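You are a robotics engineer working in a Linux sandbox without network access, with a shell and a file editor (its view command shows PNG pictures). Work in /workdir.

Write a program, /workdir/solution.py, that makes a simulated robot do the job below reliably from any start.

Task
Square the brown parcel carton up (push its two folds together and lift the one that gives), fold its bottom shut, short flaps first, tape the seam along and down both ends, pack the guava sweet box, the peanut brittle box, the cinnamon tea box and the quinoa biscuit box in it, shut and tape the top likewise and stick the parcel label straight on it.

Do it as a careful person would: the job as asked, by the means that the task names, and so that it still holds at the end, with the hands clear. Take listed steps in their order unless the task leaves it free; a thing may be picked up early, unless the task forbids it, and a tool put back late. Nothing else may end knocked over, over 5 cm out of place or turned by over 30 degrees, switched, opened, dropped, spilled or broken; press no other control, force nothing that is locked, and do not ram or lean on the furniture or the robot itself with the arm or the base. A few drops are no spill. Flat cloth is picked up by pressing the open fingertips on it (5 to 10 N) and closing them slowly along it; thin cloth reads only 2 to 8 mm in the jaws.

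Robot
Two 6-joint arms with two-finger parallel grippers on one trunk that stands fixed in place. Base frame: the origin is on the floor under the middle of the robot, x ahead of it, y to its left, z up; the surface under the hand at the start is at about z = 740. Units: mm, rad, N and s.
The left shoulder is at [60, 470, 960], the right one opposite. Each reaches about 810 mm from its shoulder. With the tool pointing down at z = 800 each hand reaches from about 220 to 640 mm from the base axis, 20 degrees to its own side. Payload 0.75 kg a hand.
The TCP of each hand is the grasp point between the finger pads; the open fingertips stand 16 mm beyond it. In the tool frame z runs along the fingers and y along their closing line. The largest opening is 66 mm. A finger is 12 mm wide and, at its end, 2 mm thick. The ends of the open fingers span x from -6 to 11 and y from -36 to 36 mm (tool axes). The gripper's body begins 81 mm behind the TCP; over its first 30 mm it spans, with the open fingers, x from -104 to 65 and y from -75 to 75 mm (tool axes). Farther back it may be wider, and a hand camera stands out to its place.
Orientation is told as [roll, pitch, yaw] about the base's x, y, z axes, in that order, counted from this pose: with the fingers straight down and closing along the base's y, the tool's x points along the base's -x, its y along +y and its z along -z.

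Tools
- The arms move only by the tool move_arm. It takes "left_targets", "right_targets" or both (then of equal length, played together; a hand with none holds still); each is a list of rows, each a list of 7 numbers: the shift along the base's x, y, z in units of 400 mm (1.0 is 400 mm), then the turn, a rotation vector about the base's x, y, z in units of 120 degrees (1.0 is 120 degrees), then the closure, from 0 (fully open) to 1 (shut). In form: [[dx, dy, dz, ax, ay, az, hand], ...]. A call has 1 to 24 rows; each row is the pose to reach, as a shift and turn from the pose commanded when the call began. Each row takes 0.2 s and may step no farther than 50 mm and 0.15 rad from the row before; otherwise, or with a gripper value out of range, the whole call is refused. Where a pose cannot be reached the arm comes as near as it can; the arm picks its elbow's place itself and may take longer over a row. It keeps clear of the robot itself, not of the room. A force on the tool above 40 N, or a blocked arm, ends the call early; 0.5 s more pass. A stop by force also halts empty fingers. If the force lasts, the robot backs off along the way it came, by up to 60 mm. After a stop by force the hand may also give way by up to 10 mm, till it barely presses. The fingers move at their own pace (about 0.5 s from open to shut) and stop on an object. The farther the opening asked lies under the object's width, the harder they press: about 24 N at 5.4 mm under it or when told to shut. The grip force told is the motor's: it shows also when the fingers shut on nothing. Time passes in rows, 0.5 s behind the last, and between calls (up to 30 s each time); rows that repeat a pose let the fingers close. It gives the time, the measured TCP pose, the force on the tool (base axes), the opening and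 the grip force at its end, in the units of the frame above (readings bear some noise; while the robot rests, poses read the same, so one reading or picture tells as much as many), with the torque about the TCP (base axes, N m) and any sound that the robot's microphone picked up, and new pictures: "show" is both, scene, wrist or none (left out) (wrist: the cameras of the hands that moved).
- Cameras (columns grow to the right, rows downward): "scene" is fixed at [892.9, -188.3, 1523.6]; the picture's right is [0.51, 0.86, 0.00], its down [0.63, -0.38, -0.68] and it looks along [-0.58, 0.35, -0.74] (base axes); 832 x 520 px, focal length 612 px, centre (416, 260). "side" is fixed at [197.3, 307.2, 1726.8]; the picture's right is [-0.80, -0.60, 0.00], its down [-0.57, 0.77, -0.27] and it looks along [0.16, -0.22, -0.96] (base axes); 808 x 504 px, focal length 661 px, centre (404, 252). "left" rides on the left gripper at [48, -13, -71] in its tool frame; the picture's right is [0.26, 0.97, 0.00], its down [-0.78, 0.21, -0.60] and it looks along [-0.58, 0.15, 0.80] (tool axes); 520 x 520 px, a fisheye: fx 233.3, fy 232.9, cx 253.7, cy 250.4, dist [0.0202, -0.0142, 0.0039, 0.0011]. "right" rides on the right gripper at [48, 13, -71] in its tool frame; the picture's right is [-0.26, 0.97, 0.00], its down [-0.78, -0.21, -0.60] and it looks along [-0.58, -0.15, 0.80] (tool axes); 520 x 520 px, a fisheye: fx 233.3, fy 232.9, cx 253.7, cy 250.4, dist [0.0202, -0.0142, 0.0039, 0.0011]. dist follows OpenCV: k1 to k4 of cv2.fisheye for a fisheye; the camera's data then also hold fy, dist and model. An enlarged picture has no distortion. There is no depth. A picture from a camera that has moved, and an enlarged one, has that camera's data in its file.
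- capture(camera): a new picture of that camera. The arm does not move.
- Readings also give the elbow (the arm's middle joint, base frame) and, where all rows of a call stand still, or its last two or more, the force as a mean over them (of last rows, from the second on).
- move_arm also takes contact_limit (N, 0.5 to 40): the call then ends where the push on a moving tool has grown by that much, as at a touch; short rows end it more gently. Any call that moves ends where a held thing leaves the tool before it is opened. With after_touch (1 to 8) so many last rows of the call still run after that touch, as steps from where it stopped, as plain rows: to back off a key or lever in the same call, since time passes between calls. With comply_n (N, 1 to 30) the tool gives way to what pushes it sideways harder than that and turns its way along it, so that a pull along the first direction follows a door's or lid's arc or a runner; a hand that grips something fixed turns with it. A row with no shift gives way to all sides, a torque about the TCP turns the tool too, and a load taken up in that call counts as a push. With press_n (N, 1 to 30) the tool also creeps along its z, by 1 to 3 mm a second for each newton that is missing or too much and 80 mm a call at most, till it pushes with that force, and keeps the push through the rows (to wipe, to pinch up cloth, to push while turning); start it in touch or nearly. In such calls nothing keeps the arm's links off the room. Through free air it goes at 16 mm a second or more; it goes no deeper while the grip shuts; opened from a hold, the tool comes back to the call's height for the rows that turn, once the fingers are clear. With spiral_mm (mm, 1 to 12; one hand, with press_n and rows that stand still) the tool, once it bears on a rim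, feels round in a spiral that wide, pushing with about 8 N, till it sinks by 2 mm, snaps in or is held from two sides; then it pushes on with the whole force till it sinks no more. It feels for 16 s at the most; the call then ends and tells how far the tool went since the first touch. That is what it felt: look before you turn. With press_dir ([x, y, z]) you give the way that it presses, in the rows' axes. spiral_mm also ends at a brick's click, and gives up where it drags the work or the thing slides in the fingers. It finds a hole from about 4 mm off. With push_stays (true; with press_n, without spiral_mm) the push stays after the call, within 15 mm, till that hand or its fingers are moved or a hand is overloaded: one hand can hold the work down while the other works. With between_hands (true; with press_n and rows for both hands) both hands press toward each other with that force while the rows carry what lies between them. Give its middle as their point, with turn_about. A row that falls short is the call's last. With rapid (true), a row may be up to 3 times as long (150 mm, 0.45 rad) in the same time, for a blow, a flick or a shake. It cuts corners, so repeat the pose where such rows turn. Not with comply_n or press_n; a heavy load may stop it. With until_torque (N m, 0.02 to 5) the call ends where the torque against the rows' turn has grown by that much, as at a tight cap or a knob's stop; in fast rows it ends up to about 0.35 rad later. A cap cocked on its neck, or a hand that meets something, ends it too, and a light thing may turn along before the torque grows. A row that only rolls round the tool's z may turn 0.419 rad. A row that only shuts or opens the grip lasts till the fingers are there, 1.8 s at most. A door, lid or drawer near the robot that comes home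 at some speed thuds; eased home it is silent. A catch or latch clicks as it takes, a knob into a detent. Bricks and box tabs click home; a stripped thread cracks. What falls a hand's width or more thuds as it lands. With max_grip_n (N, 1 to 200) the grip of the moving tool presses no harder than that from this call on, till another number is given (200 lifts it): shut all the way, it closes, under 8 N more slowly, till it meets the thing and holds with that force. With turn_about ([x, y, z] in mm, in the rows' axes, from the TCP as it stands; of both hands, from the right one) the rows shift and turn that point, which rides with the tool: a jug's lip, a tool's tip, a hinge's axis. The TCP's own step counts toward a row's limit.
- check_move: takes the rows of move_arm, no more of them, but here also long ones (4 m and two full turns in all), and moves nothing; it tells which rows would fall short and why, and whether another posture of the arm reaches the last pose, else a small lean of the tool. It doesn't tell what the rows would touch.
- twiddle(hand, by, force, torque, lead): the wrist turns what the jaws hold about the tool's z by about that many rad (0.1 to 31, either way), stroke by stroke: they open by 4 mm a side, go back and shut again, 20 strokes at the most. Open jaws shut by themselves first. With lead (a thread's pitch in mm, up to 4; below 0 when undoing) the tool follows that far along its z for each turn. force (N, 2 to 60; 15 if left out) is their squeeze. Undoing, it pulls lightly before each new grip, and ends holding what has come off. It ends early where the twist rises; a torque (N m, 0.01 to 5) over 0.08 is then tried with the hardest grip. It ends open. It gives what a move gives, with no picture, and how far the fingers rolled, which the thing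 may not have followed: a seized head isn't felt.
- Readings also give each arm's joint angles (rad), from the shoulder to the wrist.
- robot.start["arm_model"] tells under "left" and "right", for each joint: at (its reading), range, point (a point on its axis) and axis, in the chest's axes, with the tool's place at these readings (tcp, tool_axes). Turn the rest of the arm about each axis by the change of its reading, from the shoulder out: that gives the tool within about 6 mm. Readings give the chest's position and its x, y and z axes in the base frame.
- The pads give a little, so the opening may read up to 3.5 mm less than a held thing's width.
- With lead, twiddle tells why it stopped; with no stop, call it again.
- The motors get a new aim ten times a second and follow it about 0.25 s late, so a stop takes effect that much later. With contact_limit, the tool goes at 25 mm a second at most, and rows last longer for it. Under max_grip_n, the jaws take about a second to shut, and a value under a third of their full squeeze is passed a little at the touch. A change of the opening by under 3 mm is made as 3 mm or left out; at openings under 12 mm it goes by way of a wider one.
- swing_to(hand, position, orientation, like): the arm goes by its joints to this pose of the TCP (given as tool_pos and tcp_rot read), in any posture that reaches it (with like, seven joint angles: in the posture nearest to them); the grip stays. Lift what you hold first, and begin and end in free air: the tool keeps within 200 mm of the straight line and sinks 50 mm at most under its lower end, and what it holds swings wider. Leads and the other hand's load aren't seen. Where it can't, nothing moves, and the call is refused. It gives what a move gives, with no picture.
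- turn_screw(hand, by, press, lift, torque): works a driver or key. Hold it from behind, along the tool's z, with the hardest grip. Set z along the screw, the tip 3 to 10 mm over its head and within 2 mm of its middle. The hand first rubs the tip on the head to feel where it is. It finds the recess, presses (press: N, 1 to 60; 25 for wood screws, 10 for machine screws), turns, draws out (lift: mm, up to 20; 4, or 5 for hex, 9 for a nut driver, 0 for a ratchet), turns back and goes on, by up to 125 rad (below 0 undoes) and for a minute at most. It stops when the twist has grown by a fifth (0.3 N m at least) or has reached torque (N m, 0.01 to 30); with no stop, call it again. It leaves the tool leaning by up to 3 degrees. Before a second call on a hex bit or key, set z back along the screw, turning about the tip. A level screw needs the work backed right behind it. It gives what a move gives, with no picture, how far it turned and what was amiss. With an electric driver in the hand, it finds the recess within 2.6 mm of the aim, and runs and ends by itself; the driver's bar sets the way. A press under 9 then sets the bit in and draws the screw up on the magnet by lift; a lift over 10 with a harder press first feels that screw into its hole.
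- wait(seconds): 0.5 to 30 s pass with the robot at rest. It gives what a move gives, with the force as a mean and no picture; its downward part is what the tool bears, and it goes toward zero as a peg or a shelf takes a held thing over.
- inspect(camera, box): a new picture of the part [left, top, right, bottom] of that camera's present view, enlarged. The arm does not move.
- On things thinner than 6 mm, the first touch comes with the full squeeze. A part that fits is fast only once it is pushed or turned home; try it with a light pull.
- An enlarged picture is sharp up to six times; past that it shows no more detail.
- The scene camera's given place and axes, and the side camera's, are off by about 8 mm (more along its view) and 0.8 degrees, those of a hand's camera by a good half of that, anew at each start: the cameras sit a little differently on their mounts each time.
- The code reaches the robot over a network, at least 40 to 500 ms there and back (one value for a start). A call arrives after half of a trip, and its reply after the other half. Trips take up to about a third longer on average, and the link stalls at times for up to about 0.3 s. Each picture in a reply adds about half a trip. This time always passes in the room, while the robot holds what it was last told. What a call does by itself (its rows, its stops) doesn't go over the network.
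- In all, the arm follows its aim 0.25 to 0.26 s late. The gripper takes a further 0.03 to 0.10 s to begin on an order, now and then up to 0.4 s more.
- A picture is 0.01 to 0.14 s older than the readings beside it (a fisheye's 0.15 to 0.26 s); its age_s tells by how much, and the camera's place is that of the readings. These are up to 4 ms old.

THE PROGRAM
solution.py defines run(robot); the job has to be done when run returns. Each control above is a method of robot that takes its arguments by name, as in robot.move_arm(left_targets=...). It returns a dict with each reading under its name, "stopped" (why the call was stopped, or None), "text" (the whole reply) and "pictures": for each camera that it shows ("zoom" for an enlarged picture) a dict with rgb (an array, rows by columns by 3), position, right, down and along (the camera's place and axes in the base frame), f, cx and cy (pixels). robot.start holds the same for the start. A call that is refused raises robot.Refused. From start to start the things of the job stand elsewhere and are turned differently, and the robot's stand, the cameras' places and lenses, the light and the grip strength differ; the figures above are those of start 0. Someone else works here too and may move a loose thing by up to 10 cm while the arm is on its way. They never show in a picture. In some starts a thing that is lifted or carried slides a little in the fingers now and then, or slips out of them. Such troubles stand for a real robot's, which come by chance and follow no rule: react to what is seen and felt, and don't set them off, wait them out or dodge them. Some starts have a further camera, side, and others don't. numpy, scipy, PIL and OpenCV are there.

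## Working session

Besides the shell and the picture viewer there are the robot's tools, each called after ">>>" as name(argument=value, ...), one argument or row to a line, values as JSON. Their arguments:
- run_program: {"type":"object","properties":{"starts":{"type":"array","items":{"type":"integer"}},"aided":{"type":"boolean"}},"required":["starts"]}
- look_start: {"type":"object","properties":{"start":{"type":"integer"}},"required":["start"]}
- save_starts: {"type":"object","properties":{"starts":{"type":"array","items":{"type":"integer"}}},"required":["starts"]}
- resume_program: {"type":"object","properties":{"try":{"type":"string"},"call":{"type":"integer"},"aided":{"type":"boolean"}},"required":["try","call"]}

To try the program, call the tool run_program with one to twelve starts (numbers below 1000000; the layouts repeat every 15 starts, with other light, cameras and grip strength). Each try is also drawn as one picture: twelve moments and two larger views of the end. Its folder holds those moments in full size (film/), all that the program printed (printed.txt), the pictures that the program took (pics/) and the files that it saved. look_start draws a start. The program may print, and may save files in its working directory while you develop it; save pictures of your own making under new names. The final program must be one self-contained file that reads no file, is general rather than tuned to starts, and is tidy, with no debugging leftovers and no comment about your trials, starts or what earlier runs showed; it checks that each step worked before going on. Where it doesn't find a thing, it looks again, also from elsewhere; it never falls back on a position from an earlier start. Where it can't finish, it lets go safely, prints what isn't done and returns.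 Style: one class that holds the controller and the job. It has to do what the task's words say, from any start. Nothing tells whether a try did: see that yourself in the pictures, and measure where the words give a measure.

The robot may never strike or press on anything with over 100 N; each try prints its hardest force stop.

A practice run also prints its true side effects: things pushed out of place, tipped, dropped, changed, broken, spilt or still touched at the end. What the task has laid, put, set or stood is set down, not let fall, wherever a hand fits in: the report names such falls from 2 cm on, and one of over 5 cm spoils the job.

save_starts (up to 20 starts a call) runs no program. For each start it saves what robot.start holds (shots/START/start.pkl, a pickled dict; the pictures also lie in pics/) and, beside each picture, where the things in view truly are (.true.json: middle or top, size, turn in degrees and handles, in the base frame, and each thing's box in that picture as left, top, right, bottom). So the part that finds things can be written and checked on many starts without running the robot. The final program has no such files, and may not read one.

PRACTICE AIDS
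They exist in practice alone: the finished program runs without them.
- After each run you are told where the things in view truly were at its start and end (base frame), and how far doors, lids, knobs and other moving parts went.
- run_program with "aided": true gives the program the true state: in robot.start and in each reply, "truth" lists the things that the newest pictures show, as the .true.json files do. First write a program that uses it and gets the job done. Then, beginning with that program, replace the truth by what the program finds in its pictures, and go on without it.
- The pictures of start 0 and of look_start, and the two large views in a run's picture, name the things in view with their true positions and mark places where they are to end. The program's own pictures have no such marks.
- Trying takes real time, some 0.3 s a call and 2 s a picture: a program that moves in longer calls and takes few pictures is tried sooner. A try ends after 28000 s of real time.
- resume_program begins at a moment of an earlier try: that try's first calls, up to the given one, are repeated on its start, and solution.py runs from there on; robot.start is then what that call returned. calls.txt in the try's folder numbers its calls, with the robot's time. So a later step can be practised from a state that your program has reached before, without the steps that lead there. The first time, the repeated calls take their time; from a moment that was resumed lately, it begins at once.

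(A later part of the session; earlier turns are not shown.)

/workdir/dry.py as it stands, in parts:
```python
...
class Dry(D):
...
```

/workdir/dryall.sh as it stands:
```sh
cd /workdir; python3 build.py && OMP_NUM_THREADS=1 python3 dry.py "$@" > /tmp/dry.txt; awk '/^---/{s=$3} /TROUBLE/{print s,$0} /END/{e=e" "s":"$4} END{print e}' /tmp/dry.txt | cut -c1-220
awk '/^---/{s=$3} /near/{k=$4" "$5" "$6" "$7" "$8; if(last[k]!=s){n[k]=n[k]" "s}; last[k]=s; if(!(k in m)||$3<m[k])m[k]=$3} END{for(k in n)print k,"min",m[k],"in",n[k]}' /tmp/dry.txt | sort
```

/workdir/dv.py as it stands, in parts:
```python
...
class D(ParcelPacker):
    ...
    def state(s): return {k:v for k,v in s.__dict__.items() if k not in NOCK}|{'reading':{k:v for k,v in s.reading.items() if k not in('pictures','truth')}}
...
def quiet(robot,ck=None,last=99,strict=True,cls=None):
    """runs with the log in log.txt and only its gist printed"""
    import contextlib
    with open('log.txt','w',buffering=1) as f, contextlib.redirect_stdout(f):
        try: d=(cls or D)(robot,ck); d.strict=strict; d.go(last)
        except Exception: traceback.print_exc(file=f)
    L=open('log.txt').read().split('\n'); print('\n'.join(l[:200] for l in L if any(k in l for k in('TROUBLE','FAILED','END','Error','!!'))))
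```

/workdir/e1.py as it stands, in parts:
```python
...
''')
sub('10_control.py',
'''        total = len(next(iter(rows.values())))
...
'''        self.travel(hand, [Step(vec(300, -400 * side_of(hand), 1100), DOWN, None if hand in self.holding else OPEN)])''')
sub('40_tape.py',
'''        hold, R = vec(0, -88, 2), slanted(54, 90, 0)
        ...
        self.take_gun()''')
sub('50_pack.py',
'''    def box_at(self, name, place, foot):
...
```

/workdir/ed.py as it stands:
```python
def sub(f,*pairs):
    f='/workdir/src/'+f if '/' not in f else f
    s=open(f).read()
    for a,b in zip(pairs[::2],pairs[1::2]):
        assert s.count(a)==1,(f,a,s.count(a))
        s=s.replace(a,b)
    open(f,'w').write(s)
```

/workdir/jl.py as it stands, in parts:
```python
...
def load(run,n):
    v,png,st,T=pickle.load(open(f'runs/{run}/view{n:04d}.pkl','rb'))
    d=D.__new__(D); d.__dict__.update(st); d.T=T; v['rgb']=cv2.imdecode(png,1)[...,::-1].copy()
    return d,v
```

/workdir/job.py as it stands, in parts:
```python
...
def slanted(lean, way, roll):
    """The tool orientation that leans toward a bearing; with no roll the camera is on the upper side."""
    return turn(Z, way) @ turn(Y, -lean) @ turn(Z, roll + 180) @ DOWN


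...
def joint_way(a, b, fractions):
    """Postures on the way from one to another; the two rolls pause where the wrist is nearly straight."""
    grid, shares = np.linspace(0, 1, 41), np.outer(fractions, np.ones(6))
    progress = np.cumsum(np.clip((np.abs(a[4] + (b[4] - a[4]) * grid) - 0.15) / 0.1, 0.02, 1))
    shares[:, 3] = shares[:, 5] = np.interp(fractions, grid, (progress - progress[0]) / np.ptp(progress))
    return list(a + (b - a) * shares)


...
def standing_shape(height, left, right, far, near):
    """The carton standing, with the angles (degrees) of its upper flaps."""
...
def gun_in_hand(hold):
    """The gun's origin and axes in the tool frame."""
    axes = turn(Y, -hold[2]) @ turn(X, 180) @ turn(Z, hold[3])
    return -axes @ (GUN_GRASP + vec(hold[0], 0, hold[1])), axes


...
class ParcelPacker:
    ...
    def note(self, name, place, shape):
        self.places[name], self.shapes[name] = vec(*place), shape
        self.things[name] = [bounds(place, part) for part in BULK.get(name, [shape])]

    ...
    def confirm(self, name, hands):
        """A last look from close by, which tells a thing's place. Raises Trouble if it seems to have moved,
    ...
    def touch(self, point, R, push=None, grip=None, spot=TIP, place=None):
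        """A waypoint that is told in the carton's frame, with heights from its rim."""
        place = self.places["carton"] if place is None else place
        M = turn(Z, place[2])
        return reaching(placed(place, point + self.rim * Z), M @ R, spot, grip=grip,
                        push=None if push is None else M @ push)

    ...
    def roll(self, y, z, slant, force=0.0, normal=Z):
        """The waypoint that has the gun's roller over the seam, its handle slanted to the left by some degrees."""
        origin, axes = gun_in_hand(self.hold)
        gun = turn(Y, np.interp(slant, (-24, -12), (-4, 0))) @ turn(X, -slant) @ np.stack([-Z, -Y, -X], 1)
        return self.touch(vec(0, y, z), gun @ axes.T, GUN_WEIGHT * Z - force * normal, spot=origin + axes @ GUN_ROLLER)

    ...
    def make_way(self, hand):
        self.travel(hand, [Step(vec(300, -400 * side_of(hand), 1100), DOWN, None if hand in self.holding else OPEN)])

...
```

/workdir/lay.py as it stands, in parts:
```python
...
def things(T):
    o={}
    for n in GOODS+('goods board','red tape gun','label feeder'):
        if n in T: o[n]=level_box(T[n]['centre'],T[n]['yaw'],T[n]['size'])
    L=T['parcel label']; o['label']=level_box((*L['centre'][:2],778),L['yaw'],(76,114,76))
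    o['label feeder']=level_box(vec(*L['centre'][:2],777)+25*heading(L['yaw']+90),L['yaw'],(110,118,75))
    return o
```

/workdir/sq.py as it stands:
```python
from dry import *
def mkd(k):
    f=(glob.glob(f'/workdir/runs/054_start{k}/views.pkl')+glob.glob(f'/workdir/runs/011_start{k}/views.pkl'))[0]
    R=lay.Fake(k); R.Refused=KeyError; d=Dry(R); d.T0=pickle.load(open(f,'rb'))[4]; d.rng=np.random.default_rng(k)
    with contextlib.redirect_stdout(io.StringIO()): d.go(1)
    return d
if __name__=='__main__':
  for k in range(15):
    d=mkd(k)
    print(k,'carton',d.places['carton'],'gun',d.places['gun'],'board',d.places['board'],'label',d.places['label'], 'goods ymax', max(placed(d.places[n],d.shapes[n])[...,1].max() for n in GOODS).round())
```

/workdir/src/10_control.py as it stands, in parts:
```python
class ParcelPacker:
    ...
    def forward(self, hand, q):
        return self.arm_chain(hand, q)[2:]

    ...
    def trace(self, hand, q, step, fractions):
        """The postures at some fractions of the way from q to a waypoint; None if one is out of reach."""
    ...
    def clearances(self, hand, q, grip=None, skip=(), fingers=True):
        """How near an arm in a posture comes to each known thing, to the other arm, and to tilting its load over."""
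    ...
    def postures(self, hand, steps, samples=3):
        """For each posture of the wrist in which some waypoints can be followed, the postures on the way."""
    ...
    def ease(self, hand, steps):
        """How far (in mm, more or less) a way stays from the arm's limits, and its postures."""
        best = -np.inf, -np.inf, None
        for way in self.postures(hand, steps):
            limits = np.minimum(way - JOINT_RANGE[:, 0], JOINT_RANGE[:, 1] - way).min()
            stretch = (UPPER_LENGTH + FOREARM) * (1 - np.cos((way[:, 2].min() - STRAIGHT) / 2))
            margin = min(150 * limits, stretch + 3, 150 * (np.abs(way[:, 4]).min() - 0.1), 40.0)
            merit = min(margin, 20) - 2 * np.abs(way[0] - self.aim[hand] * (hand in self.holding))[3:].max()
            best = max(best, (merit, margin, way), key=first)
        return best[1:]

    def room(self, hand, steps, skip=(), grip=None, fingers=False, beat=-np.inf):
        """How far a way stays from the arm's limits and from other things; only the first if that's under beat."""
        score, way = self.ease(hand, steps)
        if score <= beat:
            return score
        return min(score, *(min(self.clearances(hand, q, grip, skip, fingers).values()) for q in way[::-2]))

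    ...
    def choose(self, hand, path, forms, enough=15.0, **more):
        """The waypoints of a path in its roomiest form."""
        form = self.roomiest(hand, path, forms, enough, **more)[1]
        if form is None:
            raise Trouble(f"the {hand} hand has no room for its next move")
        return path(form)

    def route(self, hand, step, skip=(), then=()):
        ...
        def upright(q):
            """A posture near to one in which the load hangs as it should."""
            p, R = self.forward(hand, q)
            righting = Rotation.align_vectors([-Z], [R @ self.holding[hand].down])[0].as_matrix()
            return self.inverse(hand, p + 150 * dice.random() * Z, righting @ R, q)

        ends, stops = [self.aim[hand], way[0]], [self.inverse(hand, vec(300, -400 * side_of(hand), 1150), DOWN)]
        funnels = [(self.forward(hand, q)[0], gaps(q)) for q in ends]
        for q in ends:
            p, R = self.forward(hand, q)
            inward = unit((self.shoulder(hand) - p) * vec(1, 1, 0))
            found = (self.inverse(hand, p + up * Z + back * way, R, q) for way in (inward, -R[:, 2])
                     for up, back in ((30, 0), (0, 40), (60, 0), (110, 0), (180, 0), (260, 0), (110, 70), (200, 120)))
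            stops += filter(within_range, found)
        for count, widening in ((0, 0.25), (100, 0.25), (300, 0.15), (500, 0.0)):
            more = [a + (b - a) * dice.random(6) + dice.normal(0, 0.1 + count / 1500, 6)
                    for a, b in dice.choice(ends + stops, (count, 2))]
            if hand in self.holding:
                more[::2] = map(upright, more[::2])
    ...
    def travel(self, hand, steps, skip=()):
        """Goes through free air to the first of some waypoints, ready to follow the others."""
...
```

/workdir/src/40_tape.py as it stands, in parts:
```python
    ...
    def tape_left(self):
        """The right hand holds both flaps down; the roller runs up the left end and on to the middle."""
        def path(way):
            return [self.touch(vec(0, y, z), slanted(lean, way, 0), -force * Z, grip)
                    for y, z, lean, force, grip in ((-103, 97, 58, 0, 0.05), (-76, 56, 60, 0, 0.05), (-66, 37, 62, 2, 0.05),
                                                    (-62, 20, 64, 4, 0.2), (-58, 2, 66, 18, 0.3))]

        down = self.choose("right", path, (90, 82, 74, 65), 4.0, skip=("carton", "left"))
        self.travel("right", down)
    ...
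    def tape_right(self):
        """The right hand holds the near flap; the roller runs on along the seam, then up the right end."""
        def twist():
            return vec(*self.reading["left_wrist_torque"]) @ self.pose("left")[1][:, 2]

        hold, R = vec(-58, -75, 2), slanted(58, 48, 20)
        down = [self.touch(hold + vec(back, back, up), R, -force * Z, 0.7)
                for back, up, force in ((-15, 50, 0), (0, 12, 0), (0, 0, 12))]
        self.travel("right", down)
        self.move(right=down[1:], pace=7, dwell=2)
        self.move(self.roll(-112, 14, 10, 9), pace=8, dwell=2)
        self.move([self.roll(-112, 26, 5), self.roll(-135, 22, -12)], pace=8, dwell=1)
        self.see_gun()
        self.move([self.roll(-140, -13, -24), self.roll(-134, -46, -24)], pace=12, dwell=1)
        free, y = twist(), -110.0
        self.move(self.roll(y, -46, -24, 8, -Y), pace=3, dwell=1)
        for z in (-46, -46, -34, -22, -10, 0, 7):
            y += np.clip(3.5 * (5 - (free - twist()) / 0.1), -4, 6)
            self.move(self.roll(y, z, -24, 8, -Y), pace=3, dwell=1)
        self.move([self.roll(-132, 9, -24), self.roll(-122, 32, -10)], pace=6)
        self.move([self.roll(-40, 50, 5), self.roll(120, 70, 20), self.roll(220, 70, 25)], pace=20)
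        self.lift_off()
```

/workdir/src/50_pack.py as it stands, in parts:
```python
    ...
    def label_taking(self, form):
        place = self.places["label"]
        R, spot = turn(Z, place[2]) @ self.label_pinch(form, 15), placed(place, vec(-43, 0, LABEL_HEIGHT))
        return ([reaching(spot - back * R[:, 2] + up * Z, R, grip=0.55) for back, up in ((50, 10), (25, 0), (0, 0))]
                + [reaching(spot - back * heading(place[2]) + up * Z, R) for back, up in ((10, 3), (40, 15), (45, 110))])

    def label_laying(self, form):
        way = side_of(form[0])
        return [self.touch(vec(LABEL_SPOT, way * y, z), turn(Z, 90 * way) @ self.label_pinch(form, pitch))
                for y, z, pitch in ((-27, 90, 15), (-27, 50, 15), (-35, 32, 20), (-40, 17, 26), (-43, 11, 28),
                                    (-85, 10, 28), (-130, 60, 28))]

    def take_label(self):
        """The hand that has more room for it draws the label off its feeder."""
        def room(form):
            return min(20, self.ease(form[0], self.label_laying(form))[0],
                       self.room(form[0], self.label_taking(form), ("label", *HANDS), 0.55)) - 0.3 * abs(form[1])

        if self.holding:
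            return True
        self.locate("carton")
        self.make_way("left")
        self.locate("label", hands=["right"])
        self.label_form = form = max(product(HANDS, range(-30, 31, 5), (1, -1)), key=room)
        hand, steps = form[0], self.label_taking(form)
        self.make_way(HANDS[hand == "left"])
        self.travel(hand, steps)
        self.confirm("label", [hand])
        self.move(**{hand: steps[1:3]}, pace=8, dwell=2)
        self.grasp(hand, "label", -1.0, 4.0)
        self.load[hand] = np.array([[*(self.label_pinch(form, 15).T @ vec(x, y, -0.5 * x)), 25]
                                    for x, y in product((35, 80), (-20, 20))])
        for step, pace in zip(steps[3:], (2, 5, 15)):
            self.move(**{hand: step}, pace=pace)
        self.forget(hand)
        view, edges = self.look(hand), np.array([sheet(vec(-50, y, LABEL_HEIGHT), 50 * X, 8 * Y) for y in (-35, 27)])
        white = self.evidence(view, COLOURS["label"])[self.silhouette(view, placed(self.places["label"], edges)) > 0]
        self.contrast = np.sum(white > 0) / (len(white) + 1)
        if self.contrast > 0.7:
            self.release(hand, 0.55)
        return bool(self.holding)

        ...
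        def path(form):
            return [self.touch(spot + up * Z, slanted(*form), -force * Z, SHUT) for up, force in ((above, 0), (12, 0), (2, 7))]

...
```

```bash
cd /workdir; cat > /tmp/e6.py <<'EOF'
import sys; sys.path.insert(0,'/workdir')
from ed import sub
sub('50_pack.py','''self.ease(form[0], self.label_laying(form))[0],''','''self.ease(form[0], self.label_taking(form) + self.label_laying(form))[0],''',
'''        self.make_way(HANDS[hand == "left"])
        self.travel(hand, steps)
        self.confirm("label"''','''        self.make_way(HANDS[hand == "left"])
        self.travel(hand, steps + self.label_laying(form))
        self.confirm("label"''')
sub('10_control.py','''            merit = min(margin, 20) - 2 * np.abs(way[0] - self.aim[hand] * (hand in self.holding))[3:].max()
''','''            winding = 4 * (way[0] - self.aim[hand]) if hand in self.holding else 2 * way[0]
            merit = min(margin, 20) - np.abs(winding[3:]).max()
''')
EOF
python3 /tmp/e6.py; time JIT=10 bash dryall.sh
```

```text
3  175 TROUBLE the right hand cannot reach [313. 201. 975.] [('tape', 1403), ('tape_right', 1444), ('travel', 683)]
11  256 TROUBLE the left hand finds no free way to [448. 360. 994.] [('<lambda>', 1748), ('pack', 1549), ('carry', 1504)]
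 0:24 1:24 2:24 3:7 4:24 5:24 6:24 7:24 8:24 9:24 10:24 11:11 12:24 13:24 14:24
background left fold_long 1304  min 1 in  2 11 14
background left put_back 1690  min -37 in  9
background left take_gun 1364  min -37 in  9
background left travel 683  min -37 in  2 9 14
label right carry 1498  min -1 in  2
label right feel_table 703  min 7 in  7
label right feel_table 706  min 7 in  7
label right grasp 23  min 7 in  2
label right slide 1065  min 4 in  7
label right slide 1066  min 5 in  7
lim left grasp 23  min 6 in  5
lim left travel 683  min 8 in  11
lim right lift_off 1410  min 4 in  12
lim right slide 1066  min 5 in  5
lim right tape_right 1445  min 3 in  12
quinoa biscuit box right feel_table min 8 in  9
quinoa biscuit box right slide min 8 in  5
reach left carry 1498  min 3 in  5 9
reach left carry 1503  min 3 in  5 9
reach left stand_up 1153  min 6 in  1 5
reach left tape_right 1449  min 5 in  11
reach left tape_right 1455  min 2 in  6 11
reach left travel 683  min 3 in  5 9
reach right carry 1498  min 8 in  10
reach right carry 1503  min 8 in  10
reach right travel 683  min 8 in  10
right left tape_right 1454  min 4 in  1 2 4 5 6 7 8 9 10 11 12 13 14
shoulder left stand_up 1147  min 4 in  1
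shoulder left travel 683  min -2 in  1 5
stand left grasp 23  min 4 in  1 2
stand left stand_up 1147  min 4 in  2
stand left stand_up 1149  min 7 in  2
stand right lift_off 1410  min -3 in  5 10 12
stand right tape_right 1445  min -7 in  1 5 10 12
table left both 1094  min 4 in  1 2 3 4 5 6 7 8 9 10 11 12 13 14
real	3m25.267s
user	6m44.311s
sys	0m0.212s
```

```bash
cd /workdir; cat > t50.py <<'EOF'
from sq import *
d=mkd(3); d.things={k:v for k,v in d.things.items() if k in('table','stand','background')}
forms=list(product((58,53,48),(48,58,38),(20,0,40)))
res={f:[] for f in forms}
for rim in (INVERTED,UPRIGHT):
  for off in ((0,0,0),(-12,0,0),(12,0,0),(0,12,0),(0,-12,0),(-8,-8,4),(-8,-8,-4),(-8,8,4),(-8,8,-4)):
    d.rim=rim; d.note('carton',STATION+off,standing_shape(rim,90,90,90,90))
    o,a=gun_in_hand(d.hold); d.load['left']=np.c_[o+GUN_BALLS[:,:3]@a.T,GUN_BALLS[:,3]]; d.grip['left']=.67
    L=d.ease('left',[d.roll(18,14,10),d.roll(-112,14,10),d.roll(-135,22,-12),d.roll(-134,-46,-24),d.roll(-108,-46,-24),d.roll(-108,7,-24)])[1]
    for f in forms:
        st=[d.touch(vec(-58,-75,2)+vec(b,b,u),slanted(*f),None,.7) for b,u in((-15,50),(0,12),(0,0))]
        r=d.room('right',st,('carton','left'),.7); w=d.ease('right',st)[1]; c=-99
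        if w is not None and L is not None:
            d.aim['right']=w[-1]; d.grip['right']=.7; c=min(d.clearances('left',q)['right'] for q in L)
        res[f].append((max(r,-99),c))
for f in forms: print(f,np.round(np.array(res[f])[:,0]).astype(int),'left',np.round(np.array(res[f])[[0,9],1]))
EOF
python3 t50.py; cat > t49.py <<'EOF'
from sq import *
d=mkd(11)
with contextlib.redirect_stdout(io.StringIO()):
    old=Dry.route
    def route(s,*a,**k):
        try: return old(s,*a,**k)
        except Trouble: pickle.dump((s.state(),a,k),open('/tmp/fail.pkl','wb')); raise
    Dry.route=route; d.go(13)
st,a,k=pickle.load(open('/tmp/fail.pkl','rb')); d.__dict__.update(st); h=a[0]; m,way=d.ease(h,[a[1],*a[3]]); print(m,np.round(100*d.aim[h]),np.round(100*way[0]))
for q in (d.aim[h],way[0]): print({k:round(v) for k,v in d.clearances(h,q).items()})
for q in joint_way(d.aim[h],way[0],np.linspace(0,1,11)): print(np.round(100*q),d.forward(h,q)[0],min((round(v),k) for k,v in d.clearances(h,q).items()))
EOF
JIT=10 python3 t49.py
```

```text
(58, 48, 20) [30 32 27 18 40 40 26 35 11 15  4 23 15 15 19 -2 19 -2] left [4. 4.]
(58, 48, 0) [ 29  32  26  17  40  40  26  35  10  -4 -13   6  -4  -4  -1 -17  -1 -17] left [9. 9.]
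(58, 48, 40) [30 33 27 18 40 40 27 35 11 25 22 23 16 32 31 20 29  8] left [11. 11.]
(58, 58, 20) [40 40 40 36 40 40 40 40 31 36 24 35 29 36 37 16 39 16] left [-10. -10.]
(58, 58, 0) [40 40 40 36 40 40 40 40 31 13  2 24 13 13 18 -5 18 -5] left [-9. -9.]
(58, 58, 40) [40 40 40 36 40 40 40 40 31 37 28 35 30 38 37 25 39 25] left [-4. -4.]
(58, 38, 20) [  7   9   4 -99  18  30 -99  14 -99  -1 -10 -99 -99  -1   1 -99   1 -99] left [19. 19.]
(58, 38, 0) [  6   8   3 -99  17  29 -99  13 -99 -15 -17 -99 -99 -15 -14 -99 -14 -99] left [25. 25.]
(58, 38, 40) [  7   9   5 -99  19  30 -99  14 -99   3   6 -99 -99  16  25 -99  12 -99] left [21. 21.]
(53, 48, 20) [ 19  22  16   8  31  40  17  24 -99  22  14  20  11  23  27   9  27   1] left [1. 1.]
(53, 48, 0) [ 19  21  16   7  30  39  16  24 -99   6  -1  14   6   6   8  -2   8 -99] left [5. 5.]
(53, 48, 40) [ 20  22  16   8  31  40  17  25 -99  23  25  20  11  32  38  20  27   2] left [6. 6.]
(53, 58, 20) [36 39 32 24 40 40 36 39 20 35 31 33 27 40 40 24 37 23] left [-10. -10.]
(53, 58, 0) [35 39 32 24 40 40 35 38 20 20 10 30 20 20 24  5 24  5] left [-12. -12.]
(53, 58, 40) [36 39 32 24 40 40 36 39 20 35 35 33 27 40 40 33 37 24] left [-5. -5.]
(53, 38, 20) [-99 -99 -99 -99   9  20 -99   5 -99 -99 -99 -99 -99   9  12 -99   7 -99] left [-99. -99.]
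(53, 38, 0) [-99 -99 -99 -99   9  19 -99   4 -99 -99 -99 -99 -99  -2  -1 -99  -1 -99] left [-99. -99.]
(53, 38, 40) [-99 -99 -99 -99  10  21 -99   5 -99 -99   0 -99 -99  13  24 -99   7 -99] left [-99. -99.]
(48, 48, 20) [  8  11   5 -99  19  27   6  12 -99  17  20  13 -99  28  35  14  22 -99] left [0. 0.]
(48, 48, 0) [  7  10   4 -99  19  27   5  12 -99  16  13  12 -99  18  20  12  20 -99] left [3. 3.]
(48, 48, 40) [  8  11   5 -99  19  28   6  12 -99  17  20  13 -99  28  35  15  22 -99] left [2. 2.]
(48, 58, 20) [23 26 19 11 34 40 23 25  8 31 34 28 21 39 40 31 33 17] left [-11. -11.]
(48, 58, 0) [22 26 19 11 34 40 23 25  8 30 22 27 20 30 33 18 33 16] left [-13. -13.]
(48, 58, 40) [23 26 19 11 34 40 23 25  8 31 34 28 21 39 40 31 33 17] left [-9. -9.]
(48, 38, 20) [-99 -99 -99 -99 -99  10 -99 -99 -99 -99 -99 -99 -99   6  19 -99 -99 -99] left [-99. -99.]
(48, 38, 0) [-99 -99 -99 -99 -99   9 -99 -99 -99 -99 -99 -99 -99   4  13 -99 -99 -99] left [-99. -99.]
(48, 38, 40) [-99 -99 -99 -99 -99  10 -99 -99 -99 -99 -99 -99 -99   6  19 -99 -99 -99] left [-99. -99.]
30.31863732870925 [106.  80. 106.   9. 113. 261.] [ 39.  -6. 194. 285. -90. 188.]
{'table': 56, 'stand': 96, 'background': 219, 'carton': 142, 'label': 102, 'peanut brittle box': 38, 'cinnamon tea box': 40, 'quinoa biscuit box': 61, 'board': 47, 'gun': 353, 'shoulder': 337, 'tilt': 120, 'right': 309}
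{'table': 209, 'stand': 214, 'background': 130, 'carton': 30, 'label': 330, 'peanut brittle box': 475, 'cinnamon tea box': 385, 'quinoa biscuit box': 471, 'board': 389, 'gun': 199, 'shoulder': 203, 'tilt': 103, 'right': 571}
[106.  80. 106.   9. 113. 261.] [327.7 -39.2 842.8] (38, 'peanut brittle box')
[ 99.  72. 115.  43.  93. 252.] [334.  -70.8 887.5] (69, 'cinnamon tea box')
[ 92.  63. 123.  78.  72. 243.] [364.7 -87.  947.1] (75, 'tilt')
[ 86.  54. 132. 112.  52. 234.] [ 415.7  -76.9 1007.2] (37, 'tilt')
[ 79.  46. 141. 146.  32. 225.] [ 475.   -36.8 1053.9] (7, 'tilt')
[ 72.  37. 150. 162.  12. 221.] [ 525.4   29.  1073.6] (1, 'tilt')
[ 66.  28. 159. 163.  -9. 221.] [ 560.   107.3 1084.1] (0, 'background')
[ 59.  20. 167. 182. -29. 216.] [ 574.9  192.7 1084.3] (-14, 'background')
[ 52.  11. 176. 216. -49. 207.] [ 559.4  273.3 1060.6] (5, 'background')
[ 45.   2. 185. 251. -69. 197.] [ 514.5  332.5 1025.7] (56, 'background')
[ 39.  -6. 194. 285. -90. 188.] [448.4 360.4 994. ] (30, 'carton')
```

```bash
cd /workdir; cat > /tmp/e7.py <<'EOF'
import sys; sys.path.insert(0,'/workdir')
from ed import sub
sub('10_control.py','''            winding = 4 * (way[0] - self.aim[hand]) if hand in self.holding else 2 * way[0]
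            merit = min(margin, 20) - np.abs(winding[3:]).max()
''','''            winding = vec(4, 4, 1.5) * (way[0] - self.aim[hand])[3:] if hand in self.holding else 2 * way[0, 3:]
            merit = min(margin, 20) - np.abs(winding).max()
''')
sub('40_tape.py','''        hold, R = vec(-58, -75, 2), slanted(58, 48, 20)
        down = [self.touch(hold + vec(back, back, up), R, -force * Z, 0.7)
                for back, up, force in ((-15, 50, 0), (0, 12, 0), (0, 0, 12))]
''','''        def path(way):
            return [self.touch(vec(back - 58, back - 75, up), slanted(58, way, 35), -force * Z, 0.7)
                    for back, up, force in ((-15, 52, 0), (0, 16, 0), (0, 4, 12))]

        down = self.choose("right", path, (48, 52, 56), 4.0, skip=("carton", "left"))
''')
EOF
python3 /tmp/e7.py; time JIT=10 bash dryall.sh | grep -v "^reach\|^backg"
```

```text
1  528 TROUBLE the left hand finds no free way to [392. 289. 937.] [('lay_label', 1625), ('travel', 683), ('route', 676)]
11  531 TROUBLE the left hand finds no free way to [400. 298. 937.] [('lay_label', 1625), ('travel', 683), ('route', 676)]
 0:24 1:22 2:24 3:24 4:24 5:24 6:24 7:24 8:24 9:24 10:24 11:22 12:24 13:24 14:24
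label right carry 1500  min -1 in  2
label right feel_table 703  min 7 in  7
label right feel_table 706  min 7 in  7
label right grasp 23  min 7 in  2
label right slide 1065  min 4 in  7
label right slide 1066  min 5 in  7
lim left grasp 23  min 6 in  5
lim left travel 683  min 8 in  11
lim right lift_off 1410  min 5 in  12
lim right slide 1066  min 5 in  5
lim right tape_right 1447  min 4 in  12
quinoa biscuit box right feel_table min 8 in  9
quinoa biscuit box right slide min 8 in  5
right left tape_right 1448  min 5 in  3
right left tape_right 1449  min 7 in  3
right left tape_right 1456  min 3 in  3
right left tape_right 1457  min 6 in  3
shoulder left stand_up 1147  min 4 in  1
shoulder left travel 683  min -2 in  1 5
stand left grasp 23  min 4 in  1 2
stand left stand_up 1147  min 4 in  2
stand left stand_up 1149  min 7 in  2
table left both 1094  min 4 in  1 2 3 4 5 6 7 8 9 10 11 12 13 14
real	3m34.422s
user	7m4.556s
sys	0m0.262s
```

```bash
cd /workdir; cat > t49.py <<'EOF'
from sq import *
import sys
k=int(sys.argv[1]); d=mkd(k); d.rim=UPRIGHT; d.note('carton',STATION,standing_shape(UPRIGHT,90,90,90,90)); [d.things.pop(n) for n in GOODS]
d.stage=21
with contextlib.redirect_stdout(io.StringIO()): d.go(22)
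h=d.label_form[0]; st=d.label_laying(d.label_form); print(d.label_form,np.round(100*d.aim[h]))
for w in d.postures(h,st): print('goal',np.round(100*w[0]),np.round(100*w[-1]))
for w in d.postures(h,d.label_taking(d.label_form)+st): print('nat',np.round(100*w[15:19]))
print(d.ease(h,st)[0],np.round(100*d.ease(h,st)[1][0]))
EOF
python3 t49.py 1;python3 t49.py 11
```

```text
('left', 0, 1) [ 109.   63.  162.  133.  -87. -247.]
goal [ -7.  40. 202. 119. 155. 226.] [-27.  43. 188.  90. 156. 228.]
goal [  -7.   40.  202. -195. -155.  -88.] [ -27.   43.  188. -224. -156.  -86.]
nat [[ 109.   63.  162.  133.  -87. -247.]
 [  76.   31.  221.    5.  -69. -160.]
 [  25.   26.  229. -124. -104.  -99.]
 [  -7.   40.  202. -195. -155.  -88.]]
40.0 [ -7.  40. 202. 119. 155. 226.]
('left', -5, 1) [ 109.   57.  174.  107.  -73. -229.]
goal [ -6.  44. 194. 114. 161. 230.] [-25.  48. 180.  85. 162. 232.]
goal [  -6.   44.  194. -201. -161.  -85.] [ -25.   48.  180. -229. -162.  -83.]
nat [[ 109.   57.  174.  107.  -73. -229.]
 [  72.   31.  221.  -30.  -71. -137.]
 [  23.   30.  222. -139. -112.  -91.]
 [  -6.   44.  194. -201. -161.  -85.]]
40.0 [ -6.  44. 194. 114. 161. 230.]
```

```bash
cd /workdir; cat > /tmp/e8.py <<'EOF'
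import sys; sys.path.insert(0,'/workdir')
from ed import sub
sub('10_control.py','''            winding = vec(4, 4, 1.5) * (way[0] - self.aim[hand])[3:] if hand in self.holding else 2 * way[0, 3:]
            merit = min(margin, 20) - np.abs(winding).max()
''','''            origin = self.aim[hand] * (hand in self.holding)
            merit = min(margin, 20) - 2 * np.abs(way[0] - origin)[3:].max() - 10 * (origin[4] * way[0, 4] < 0)
''','''        for q in ends:
            p, R = self.forward(hand, q)
''','''        for q, other in (ends, ends[::-1]):
            p, R = self.forward(hand, q)
            stops += self.trace(hand, other, Step(p + 120 * Z, R), np.linspace(0.2, 1, 5)) or []
''')
EOF
python3 /tmp/e8.py; time JIT=10 bash dryall.sh | grep -v "^reach\|^backg"
```

```text
 0:24 1:24 2:24 3:24 4:24 5:24 6:24 7:24 8:24 9:24 10:24 11:24 12:24 13:24 14:24
label right carry 1501  min -1 in  2
label right feel_table 704  min 7 in  7
label right feel_table 707  min 7 in  7
label right grasp 23  min 7 in  2
label right slide 1066  min 4 in  7
label right slide 1067  min 5 in  7
lim left grasp 23  min 6 in  5
lim left travel 684  min 7 in  2 11
lim right lift_off 1411  min 5 in  12
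lim right slide 1067  min 5 in  5
lim right tape_right 1448  min 4 in  12
quinoa biscuit box right feel_table min 8 in  9
quinoa biscuit box right slide min 8 in  5
right left tape_right 1449  min 5 in  3
right left tape_right 1450  min 7 in  3
right left tape_right 1457  min 3 in  3
right left tape_right 1458  min 6 in  3
shoulder left stand_up 1148  min 4 in  1
shoulder left travel 684  min -1 in  1 5
stand left grasp 23  min 4 in  1 2
stand left stand_up 1148  min 4 in  2
stand left stand_up 1150  min 7 in  2
table left both 1095  min 4 in  1 2 3 4 5 6 7 8 9 10 11 12 13 14
real	4m11.287s
user	8m18.009s
sys	0m0.285s
```

```bash
cd /workdir; cat > solution.py <<'EOF'
import sys; sys.path.insert(0,'/workdir')
from dv import *
def run(robot): quiet(robot,strict=False)
EOF
cp -r src src_077
cat lg.sh
```

```text
# lg.sh run [grep pattern for moves]
cd /workdir/runs; for d in $1_start*; do echo "--- $d"; if [ -z "$2" ]; then sed -n '9,$p' $d/log.txt | cut -c1-170; else grep -E "$2" $d/moves.txt | sed 's/  */ /g; s/\[ /[/g; s/ w 0.0//g' | cut -c1-200; fi; done
```

>>> run_program(
  starts=[30,31,32,33,34,35,36,37,38,39,40,41],
  aided=true,
)

```text
start 30: the program ran to its end; ended at 1892 s after 755 calls; force stops 0; side effects: none; picture: runs/077_start30/film.png
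truly, at the start (base frame, mm): brown parcel carton middle [411.0, 283.0, 742.0], turned -56.0 degrees; guava sweet box middle [348.0, -59.0, 768.0], turned -92.0 degrees; brown parcel carton inside top [374.0, 258.0, 818.0], turned -56.0 degrees; peanut brittle box middle [344.0, -171.0, 766.0], turned -92.0 degrees; cinnamon tea box middle [434.0, -62.0, 769.0], turned -92.0 degrees; quinoa biscuit box middle [430.0, -174.0, 767.0], turned -92.0 degrees; parcel label middle [548.0, -21.0, 815.0], turned -96.0 degrees; goods board middle [389.0, -116.0, 744.0], turned -92.0 degrees; brown parcel carton back bottom flap middle [420.0, 109.0, 751.0], turned to 0.0 degrees (shut 90.0, open 0.0); label feeder middle [574.0, -24.0, 777.0], turned -96.0 degrees; brown parcel carton left bottom flap middle [321.0, 265.0, 748.0], turned to 0.0 degrees (shut 90.0, open 0.0); brown parcel carton front bottom flap middle [337.0, 233.0, 742.0], turned to 0.0 degrees (shut 90.0, open 0.0); brown parcel carton left wall middle [391.0, 312.0, 748.0], turned to 2.0 degrees (shut 90.0, open 0.0); brown parcel carton back wall middle [494.0, 158.0, 751.0], turned to 178.0 degrees (shut 90.0, open 0.0); brown parcel carton left top flap middle [462.0, 359.0, 748.0], turned to 0.0 degrees (shut 90.0, open 0.0); brown parcel carton front top flap middle [485.0, 332.0, 742.0], turned to 0.0 degrees (shut 90.0, open 0.0)
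truly, at the end (base frame, mm): brown parcel carton middle [488.0, 246.0, 792.0], turned -103.0 degrees; guava sweet box middle [468.0, 290.0, 766.0], turned -107.0 degrees; brown parcel carton inside top [413.0, 264.0, 748.0], turned -103.0 degrees; peanut brittle box middle [451.0, 211.0, 765.0], turned 81.0 degrees; cinnamon tea box middle [389.0, 316.0, 767.0], turned -103.0 degrees; quinoa biscuit box middle [358.0, 230.0, 765.0], turned 71.0 degrees; parcel label middle [384.0, 266.0, 845.0], turned 168.0 degrees; brown parcel carton back top flap middle [374.0, 267.0, 843.0], turned to 90.2 degrees (shut 90.0, open 0.0); brown parcel carton left top flap middle [431.0, 332.0, 839.0], turned to 89.9 degrees (shut 90.0, open 0.0); brown parcel carton front top flap middle [451.0, 255.0, 843.0], turned to 90.2 degrees (shut 90.0, open 0.0); brown parcel carton back wall middle [337.0, 276.0, 792.0], turned to 92.4 degrees (shut 90.0, open 0.0); brown parcel carton left wall middle [439.0, 370.0, 792.0], turned to 87.6 degrees (shut 90.0, open 0.0); brown parcel carton right top flap middle [394.0, 189.0, 839.0], turned to 89.9 degrees (shut 90.0, open 0.0); brown parcel carton left bottom flap middle [431.0, 332.0, 745.0], turned to 89.7 degrees (shut 90.0, open 0.0); brown parcel carton back bottom flap middle [374.0, 267.0, 742.0], turned to 90.0 degrees (shut 90.0, open 0.0); brown parcel carton right wall middle [387.0, 152.0, 792.0], turned to 87.6 degrees (shut 90.0, open 0.0)
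truly, parts that move: brown parcel carton back bottom flap turns from 90 (shut) to 0 (open) degrees: 0 at the start, -3.2 to 90.3 on the way, 90 at the end; brown parcel carton left bottom flap turns from 90 (shut) to 0 (open) degrees: 0 at the start, 0 to 140.4 on the way, 89.7 at the end; brown parcel carton front bottom flap turns from 90 (shut) to 0 (open) degrees: 0 at the start, -0.4 to 90.3 on the way, 90 at the end; brown parcel carton left wall turns from 90 (shut) to 0 (open) degrees: 2 at the start, 2 to 135 on the way, 87.6 at the end; brown parcel carton back wall turns from 90 (shut) to 0 (open) degrees: 178 at the start, 45 to 178 on the way, 92.4 at the end; brown parcel carton left top flap turns from 90 (shut) to 0 (open) degrees: 0 at the start, -0.5 to 132.6 on the way, 89.9 at the end; brown parcel carton front top flap turns from 90 (shut) to 0 (open) degrees: 0 at the start, -3.6 to 90.3 on the way, 90.2 at the end; brown parcel carton back top flap turns from 90 (shut) to 0 (open) degrees: 0 at the start, -1.4 to 90.3 on the way, 90.2 at the end
 317 TROUBLE the guava sweet box seems to have moved [('<lambda>', 1751), ('pack', 1552), ('carry', 1499)]
 329 TROUBLE the guava sweet box seems to have moved [('<lambda>', 1751), ('pack', 1549), ('hand_over', 1571)]
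 383 !! stopped in row 4 (right hand): the held thing left the tool; the commanded pose is now the measured one
 384 TROUBLE the peanut brittle box has slipped from the right hand [('<lambda>', 1751), ('pack', 1549), ('hand_over', 1571)]
 572 !! stopped in row 9 (left hand): the held thing left the tool; the commanded pose is now the measured one
 755 END stage 24 t=1891

start 31: the program ran to its end; ended at 1281 s after 542 calls; force stops 1, the hardest at 67 N; side effects: none; picture: runs/077_start31/film.png
truly, at the start (base frame, mm): guava sweet box middle [366.0, 4.0, 768.0], turned -104.0 degrees; brown parcel carton inside top [406.0, 357.0, 818.0], turned -91.0 degrees; peanut brittle box middle [340.0, -105.0, 766.0], turned -104.0 degrees; cinnamon tea box middle [450.0, -17.0, 769.0], turned -104.0 degrees; quinoa biscuit box middle [424.0, -126.0, 767.0], turned -104.0 degrees; parcel label middle [562.0, 5.0, 815.0], turned -102.0 degrees; goods board middle [395.0, -61.0, 744.0], turned -104.0 degrees; brown parcel carton right bottom flap middle [363.0, 173.0, 744.0], turned to -0.0 degrees (shut 90.0, open 0.0); brown parcel carton right wall middle [448.0, 171.0, 744.0], turned to 2.0 degrees (shut 90.0, open 0.0); brown parcel carton back bottom flap middle [360.0, 208.0, 751.0], turned to 0.0 degrees (shut 90.0, open 0.0); label feeder middle [588.0, 0.0, 777.0], turned -102.0 degrees; brown parcel carton back wall middle [449.0, 207.0, 751.0], turned to 178.0 degrees (shut 90.0, open 0.0); brown parcel carton left bottom flap middle [366.0, 393.0, 748.0], turned to 0.0 degrees (shut 90.0, open 0.0); brown parcel carton left wall middle [451.0, 392.0, 748.0], turned to 2.0 degrees (shut 90.0, open 0.0); brown parcel carton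 front bottom flap middle [362.0, 358.0, 742.0], turned to 0.0 degrees (shut 90.0, open 0.0); brown parcel carton left top flap middle [536.0, 391.0, 748.0], turned to 0.0 degrees (shut 90.0, open 0.0)
truly, at the end (base frame, mm): brown parcel carton middle [504.0, 314.0, 792.0], turned -104.0 degrees; guava sweet box middle [485.0, 356.0, 766.0], turned -103.0 degrees; brown parcel carton inside top [429.0, 332.0, 748.0], turned -104.0 degrees; peanut brittle box middle [389.0, 111.0, 757.0], turned -79.0 degrees; cinnamon tea box middle [391.0, 108.0, 795.0], turned -111.0 degrees; quinoa biscuit box middle [424.0, -126.0, 767.0], turned -104.0 degrees; parcel label middle [562.0, 5.0, 815.0], turned -102.0 degrees; brown parcel carton back top flap middle [353.0, 346.0, 881.0], turned to -0.7 degrees (shut 90.0, open 0.0); brown parcel carton left top flap middle [455.0, 439.0, 877.0], turned to 0.0 degrees (shut 90.0, open 0.0); brown parcel carton right top flap middle [402.0, 221.0, 877.0], turned to 0.0 degrees (shut 90.0, open 0.0); brown parcel carton front top flap middle [504.0, 314.0, 881.0], turned to 0.0 degrees (shut 90.0, open 0.0); brown parcel carton back wall middle [354.0, 346.0, 792.0], turned to 91.9 degrees (shut 90.0, open 0.0); brown parcel carton left wall middle [455.0, 439.0, 792.0], turned to 88.1 degrees (shut 90.0, open 0.0); brown parcel carton right wall middle [402.0, 221.0, 792.0], turned to 88.1 degrees (shut 90.0, open 0.0); brown parcel carton back bottom flap middle [391.0, 337.0, 742.0], turned to 90.1 degrees (shut 90.0, open 0.0); brown parcel carton left bottom flap middle [447.0, 401.0, 746.0], turned to 89.8 degrees (shut 90.0, open 0.0)
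truly, parts that move: brown parcel carton right bottom flap turns from 90 (shut) to 0 (open) degrees: -0 at the start, -0.1 to 141.7 on the way, 89.8 at the end; brown parcel carton right wall turns from 90 (shut) to 0 (open) degrees: 2 at the start, 2 to 135 on the way, 88.1 at the end; brown parcel carton back bottom flap turns from 90 (shut) to 0 (open) degrees: 0 at the start, -3.3 to 90.3 on the way, 90.1 at the end; brown parcel carton back wall turns from 90 (shut) to 0 (open) degrees: 178 at the start, 45 to 178 on the way, 91.9 at the end; brown parcel carton left bottom flap turns from 90 (shut) to 0 (open) degrees: 0 at the start, 0 to 140.2 on the way, 89.8 at the end; brown parcel carton left wall turns from 90 (shut) to 0 (open) degrees: 2 at the start, 2 to 135 on the way, 88.1 at the end; brown parcel carton front bottom flap turns from 90 (shut) to 0 (open) degrees: 0 at the start, -0.7 to 90.3 on the way, 90.2 at the end; brown parcel carton left top flap turns from 90 (shut) to 0 (open) degrees: 0 at the start, -0.8 to 0 on the way, 0 at the end
 222 !! stopped in row 8 (left hand): the held thing left the tool; the commanded pose is now the measured one
 223 !! stopped in row 1 (left hand): the held thing left the tool; the commanded pose is now the measured one
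 224 TROUBLE the gun has slipped from the left hand [('tape', 1400), ('take_gun', 1365), ('move', 490)]
 397 TROUBLE neither hand can take the peanut brittle box [('<lambda>', 1751), ('pack', 1549), ('hand_over', 1568)]
 420 TROUBLE the cinnamon tea box has come down on something [('<lambda>', 1751), ('pack', 1549), ('hand_over', 1571)]
 441 TROUBLE the cinnamon tea box has come down on something [('<lambda>', 1751), ('pack', 1549), ('hand_over', 1571)]
 478 TROUBLE the cinnamon tea box seems to have moved [('<lambda>', 1751), ('pack', 1552), ('carry', 1499)]
 491 !! stopped in row 6 (left hand): the force on the tool passed its limit at 67 N (the readings are from after the stop); the commanded pose is now the measured one
 491 TROUBLE a move was cut short (stopped in row 6 (left hand): the force on the tool passed its limit at 67 N (the readings are from after the stop); the commanded pose is now the measured one) [('<
 505 TROUBLE the cinnamon tea box seems to have moved [('<lambda>', 1751), ('pack', 1552), ('carry', 1499)]
 517 TROUBLE the cinnamon tea box seems to have moved [('<lambda>', 1751), ('pack', 1552), ('carry', 1499)]
 539 TROUBLE the cinnamon tea box seems to have moved [('<lambda>', 1751), ('pack', 1552), ('carry', 1499)]
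 539 FAILED pack the cinnamon tea box the cinnamon tea box seems to have moved
 542 END stage 13 t=1281

start 32: the program ran to its end; ended at 1823 s after 789 calls; force stops 0; side effects: none; picture: runs/077_start32/film.png
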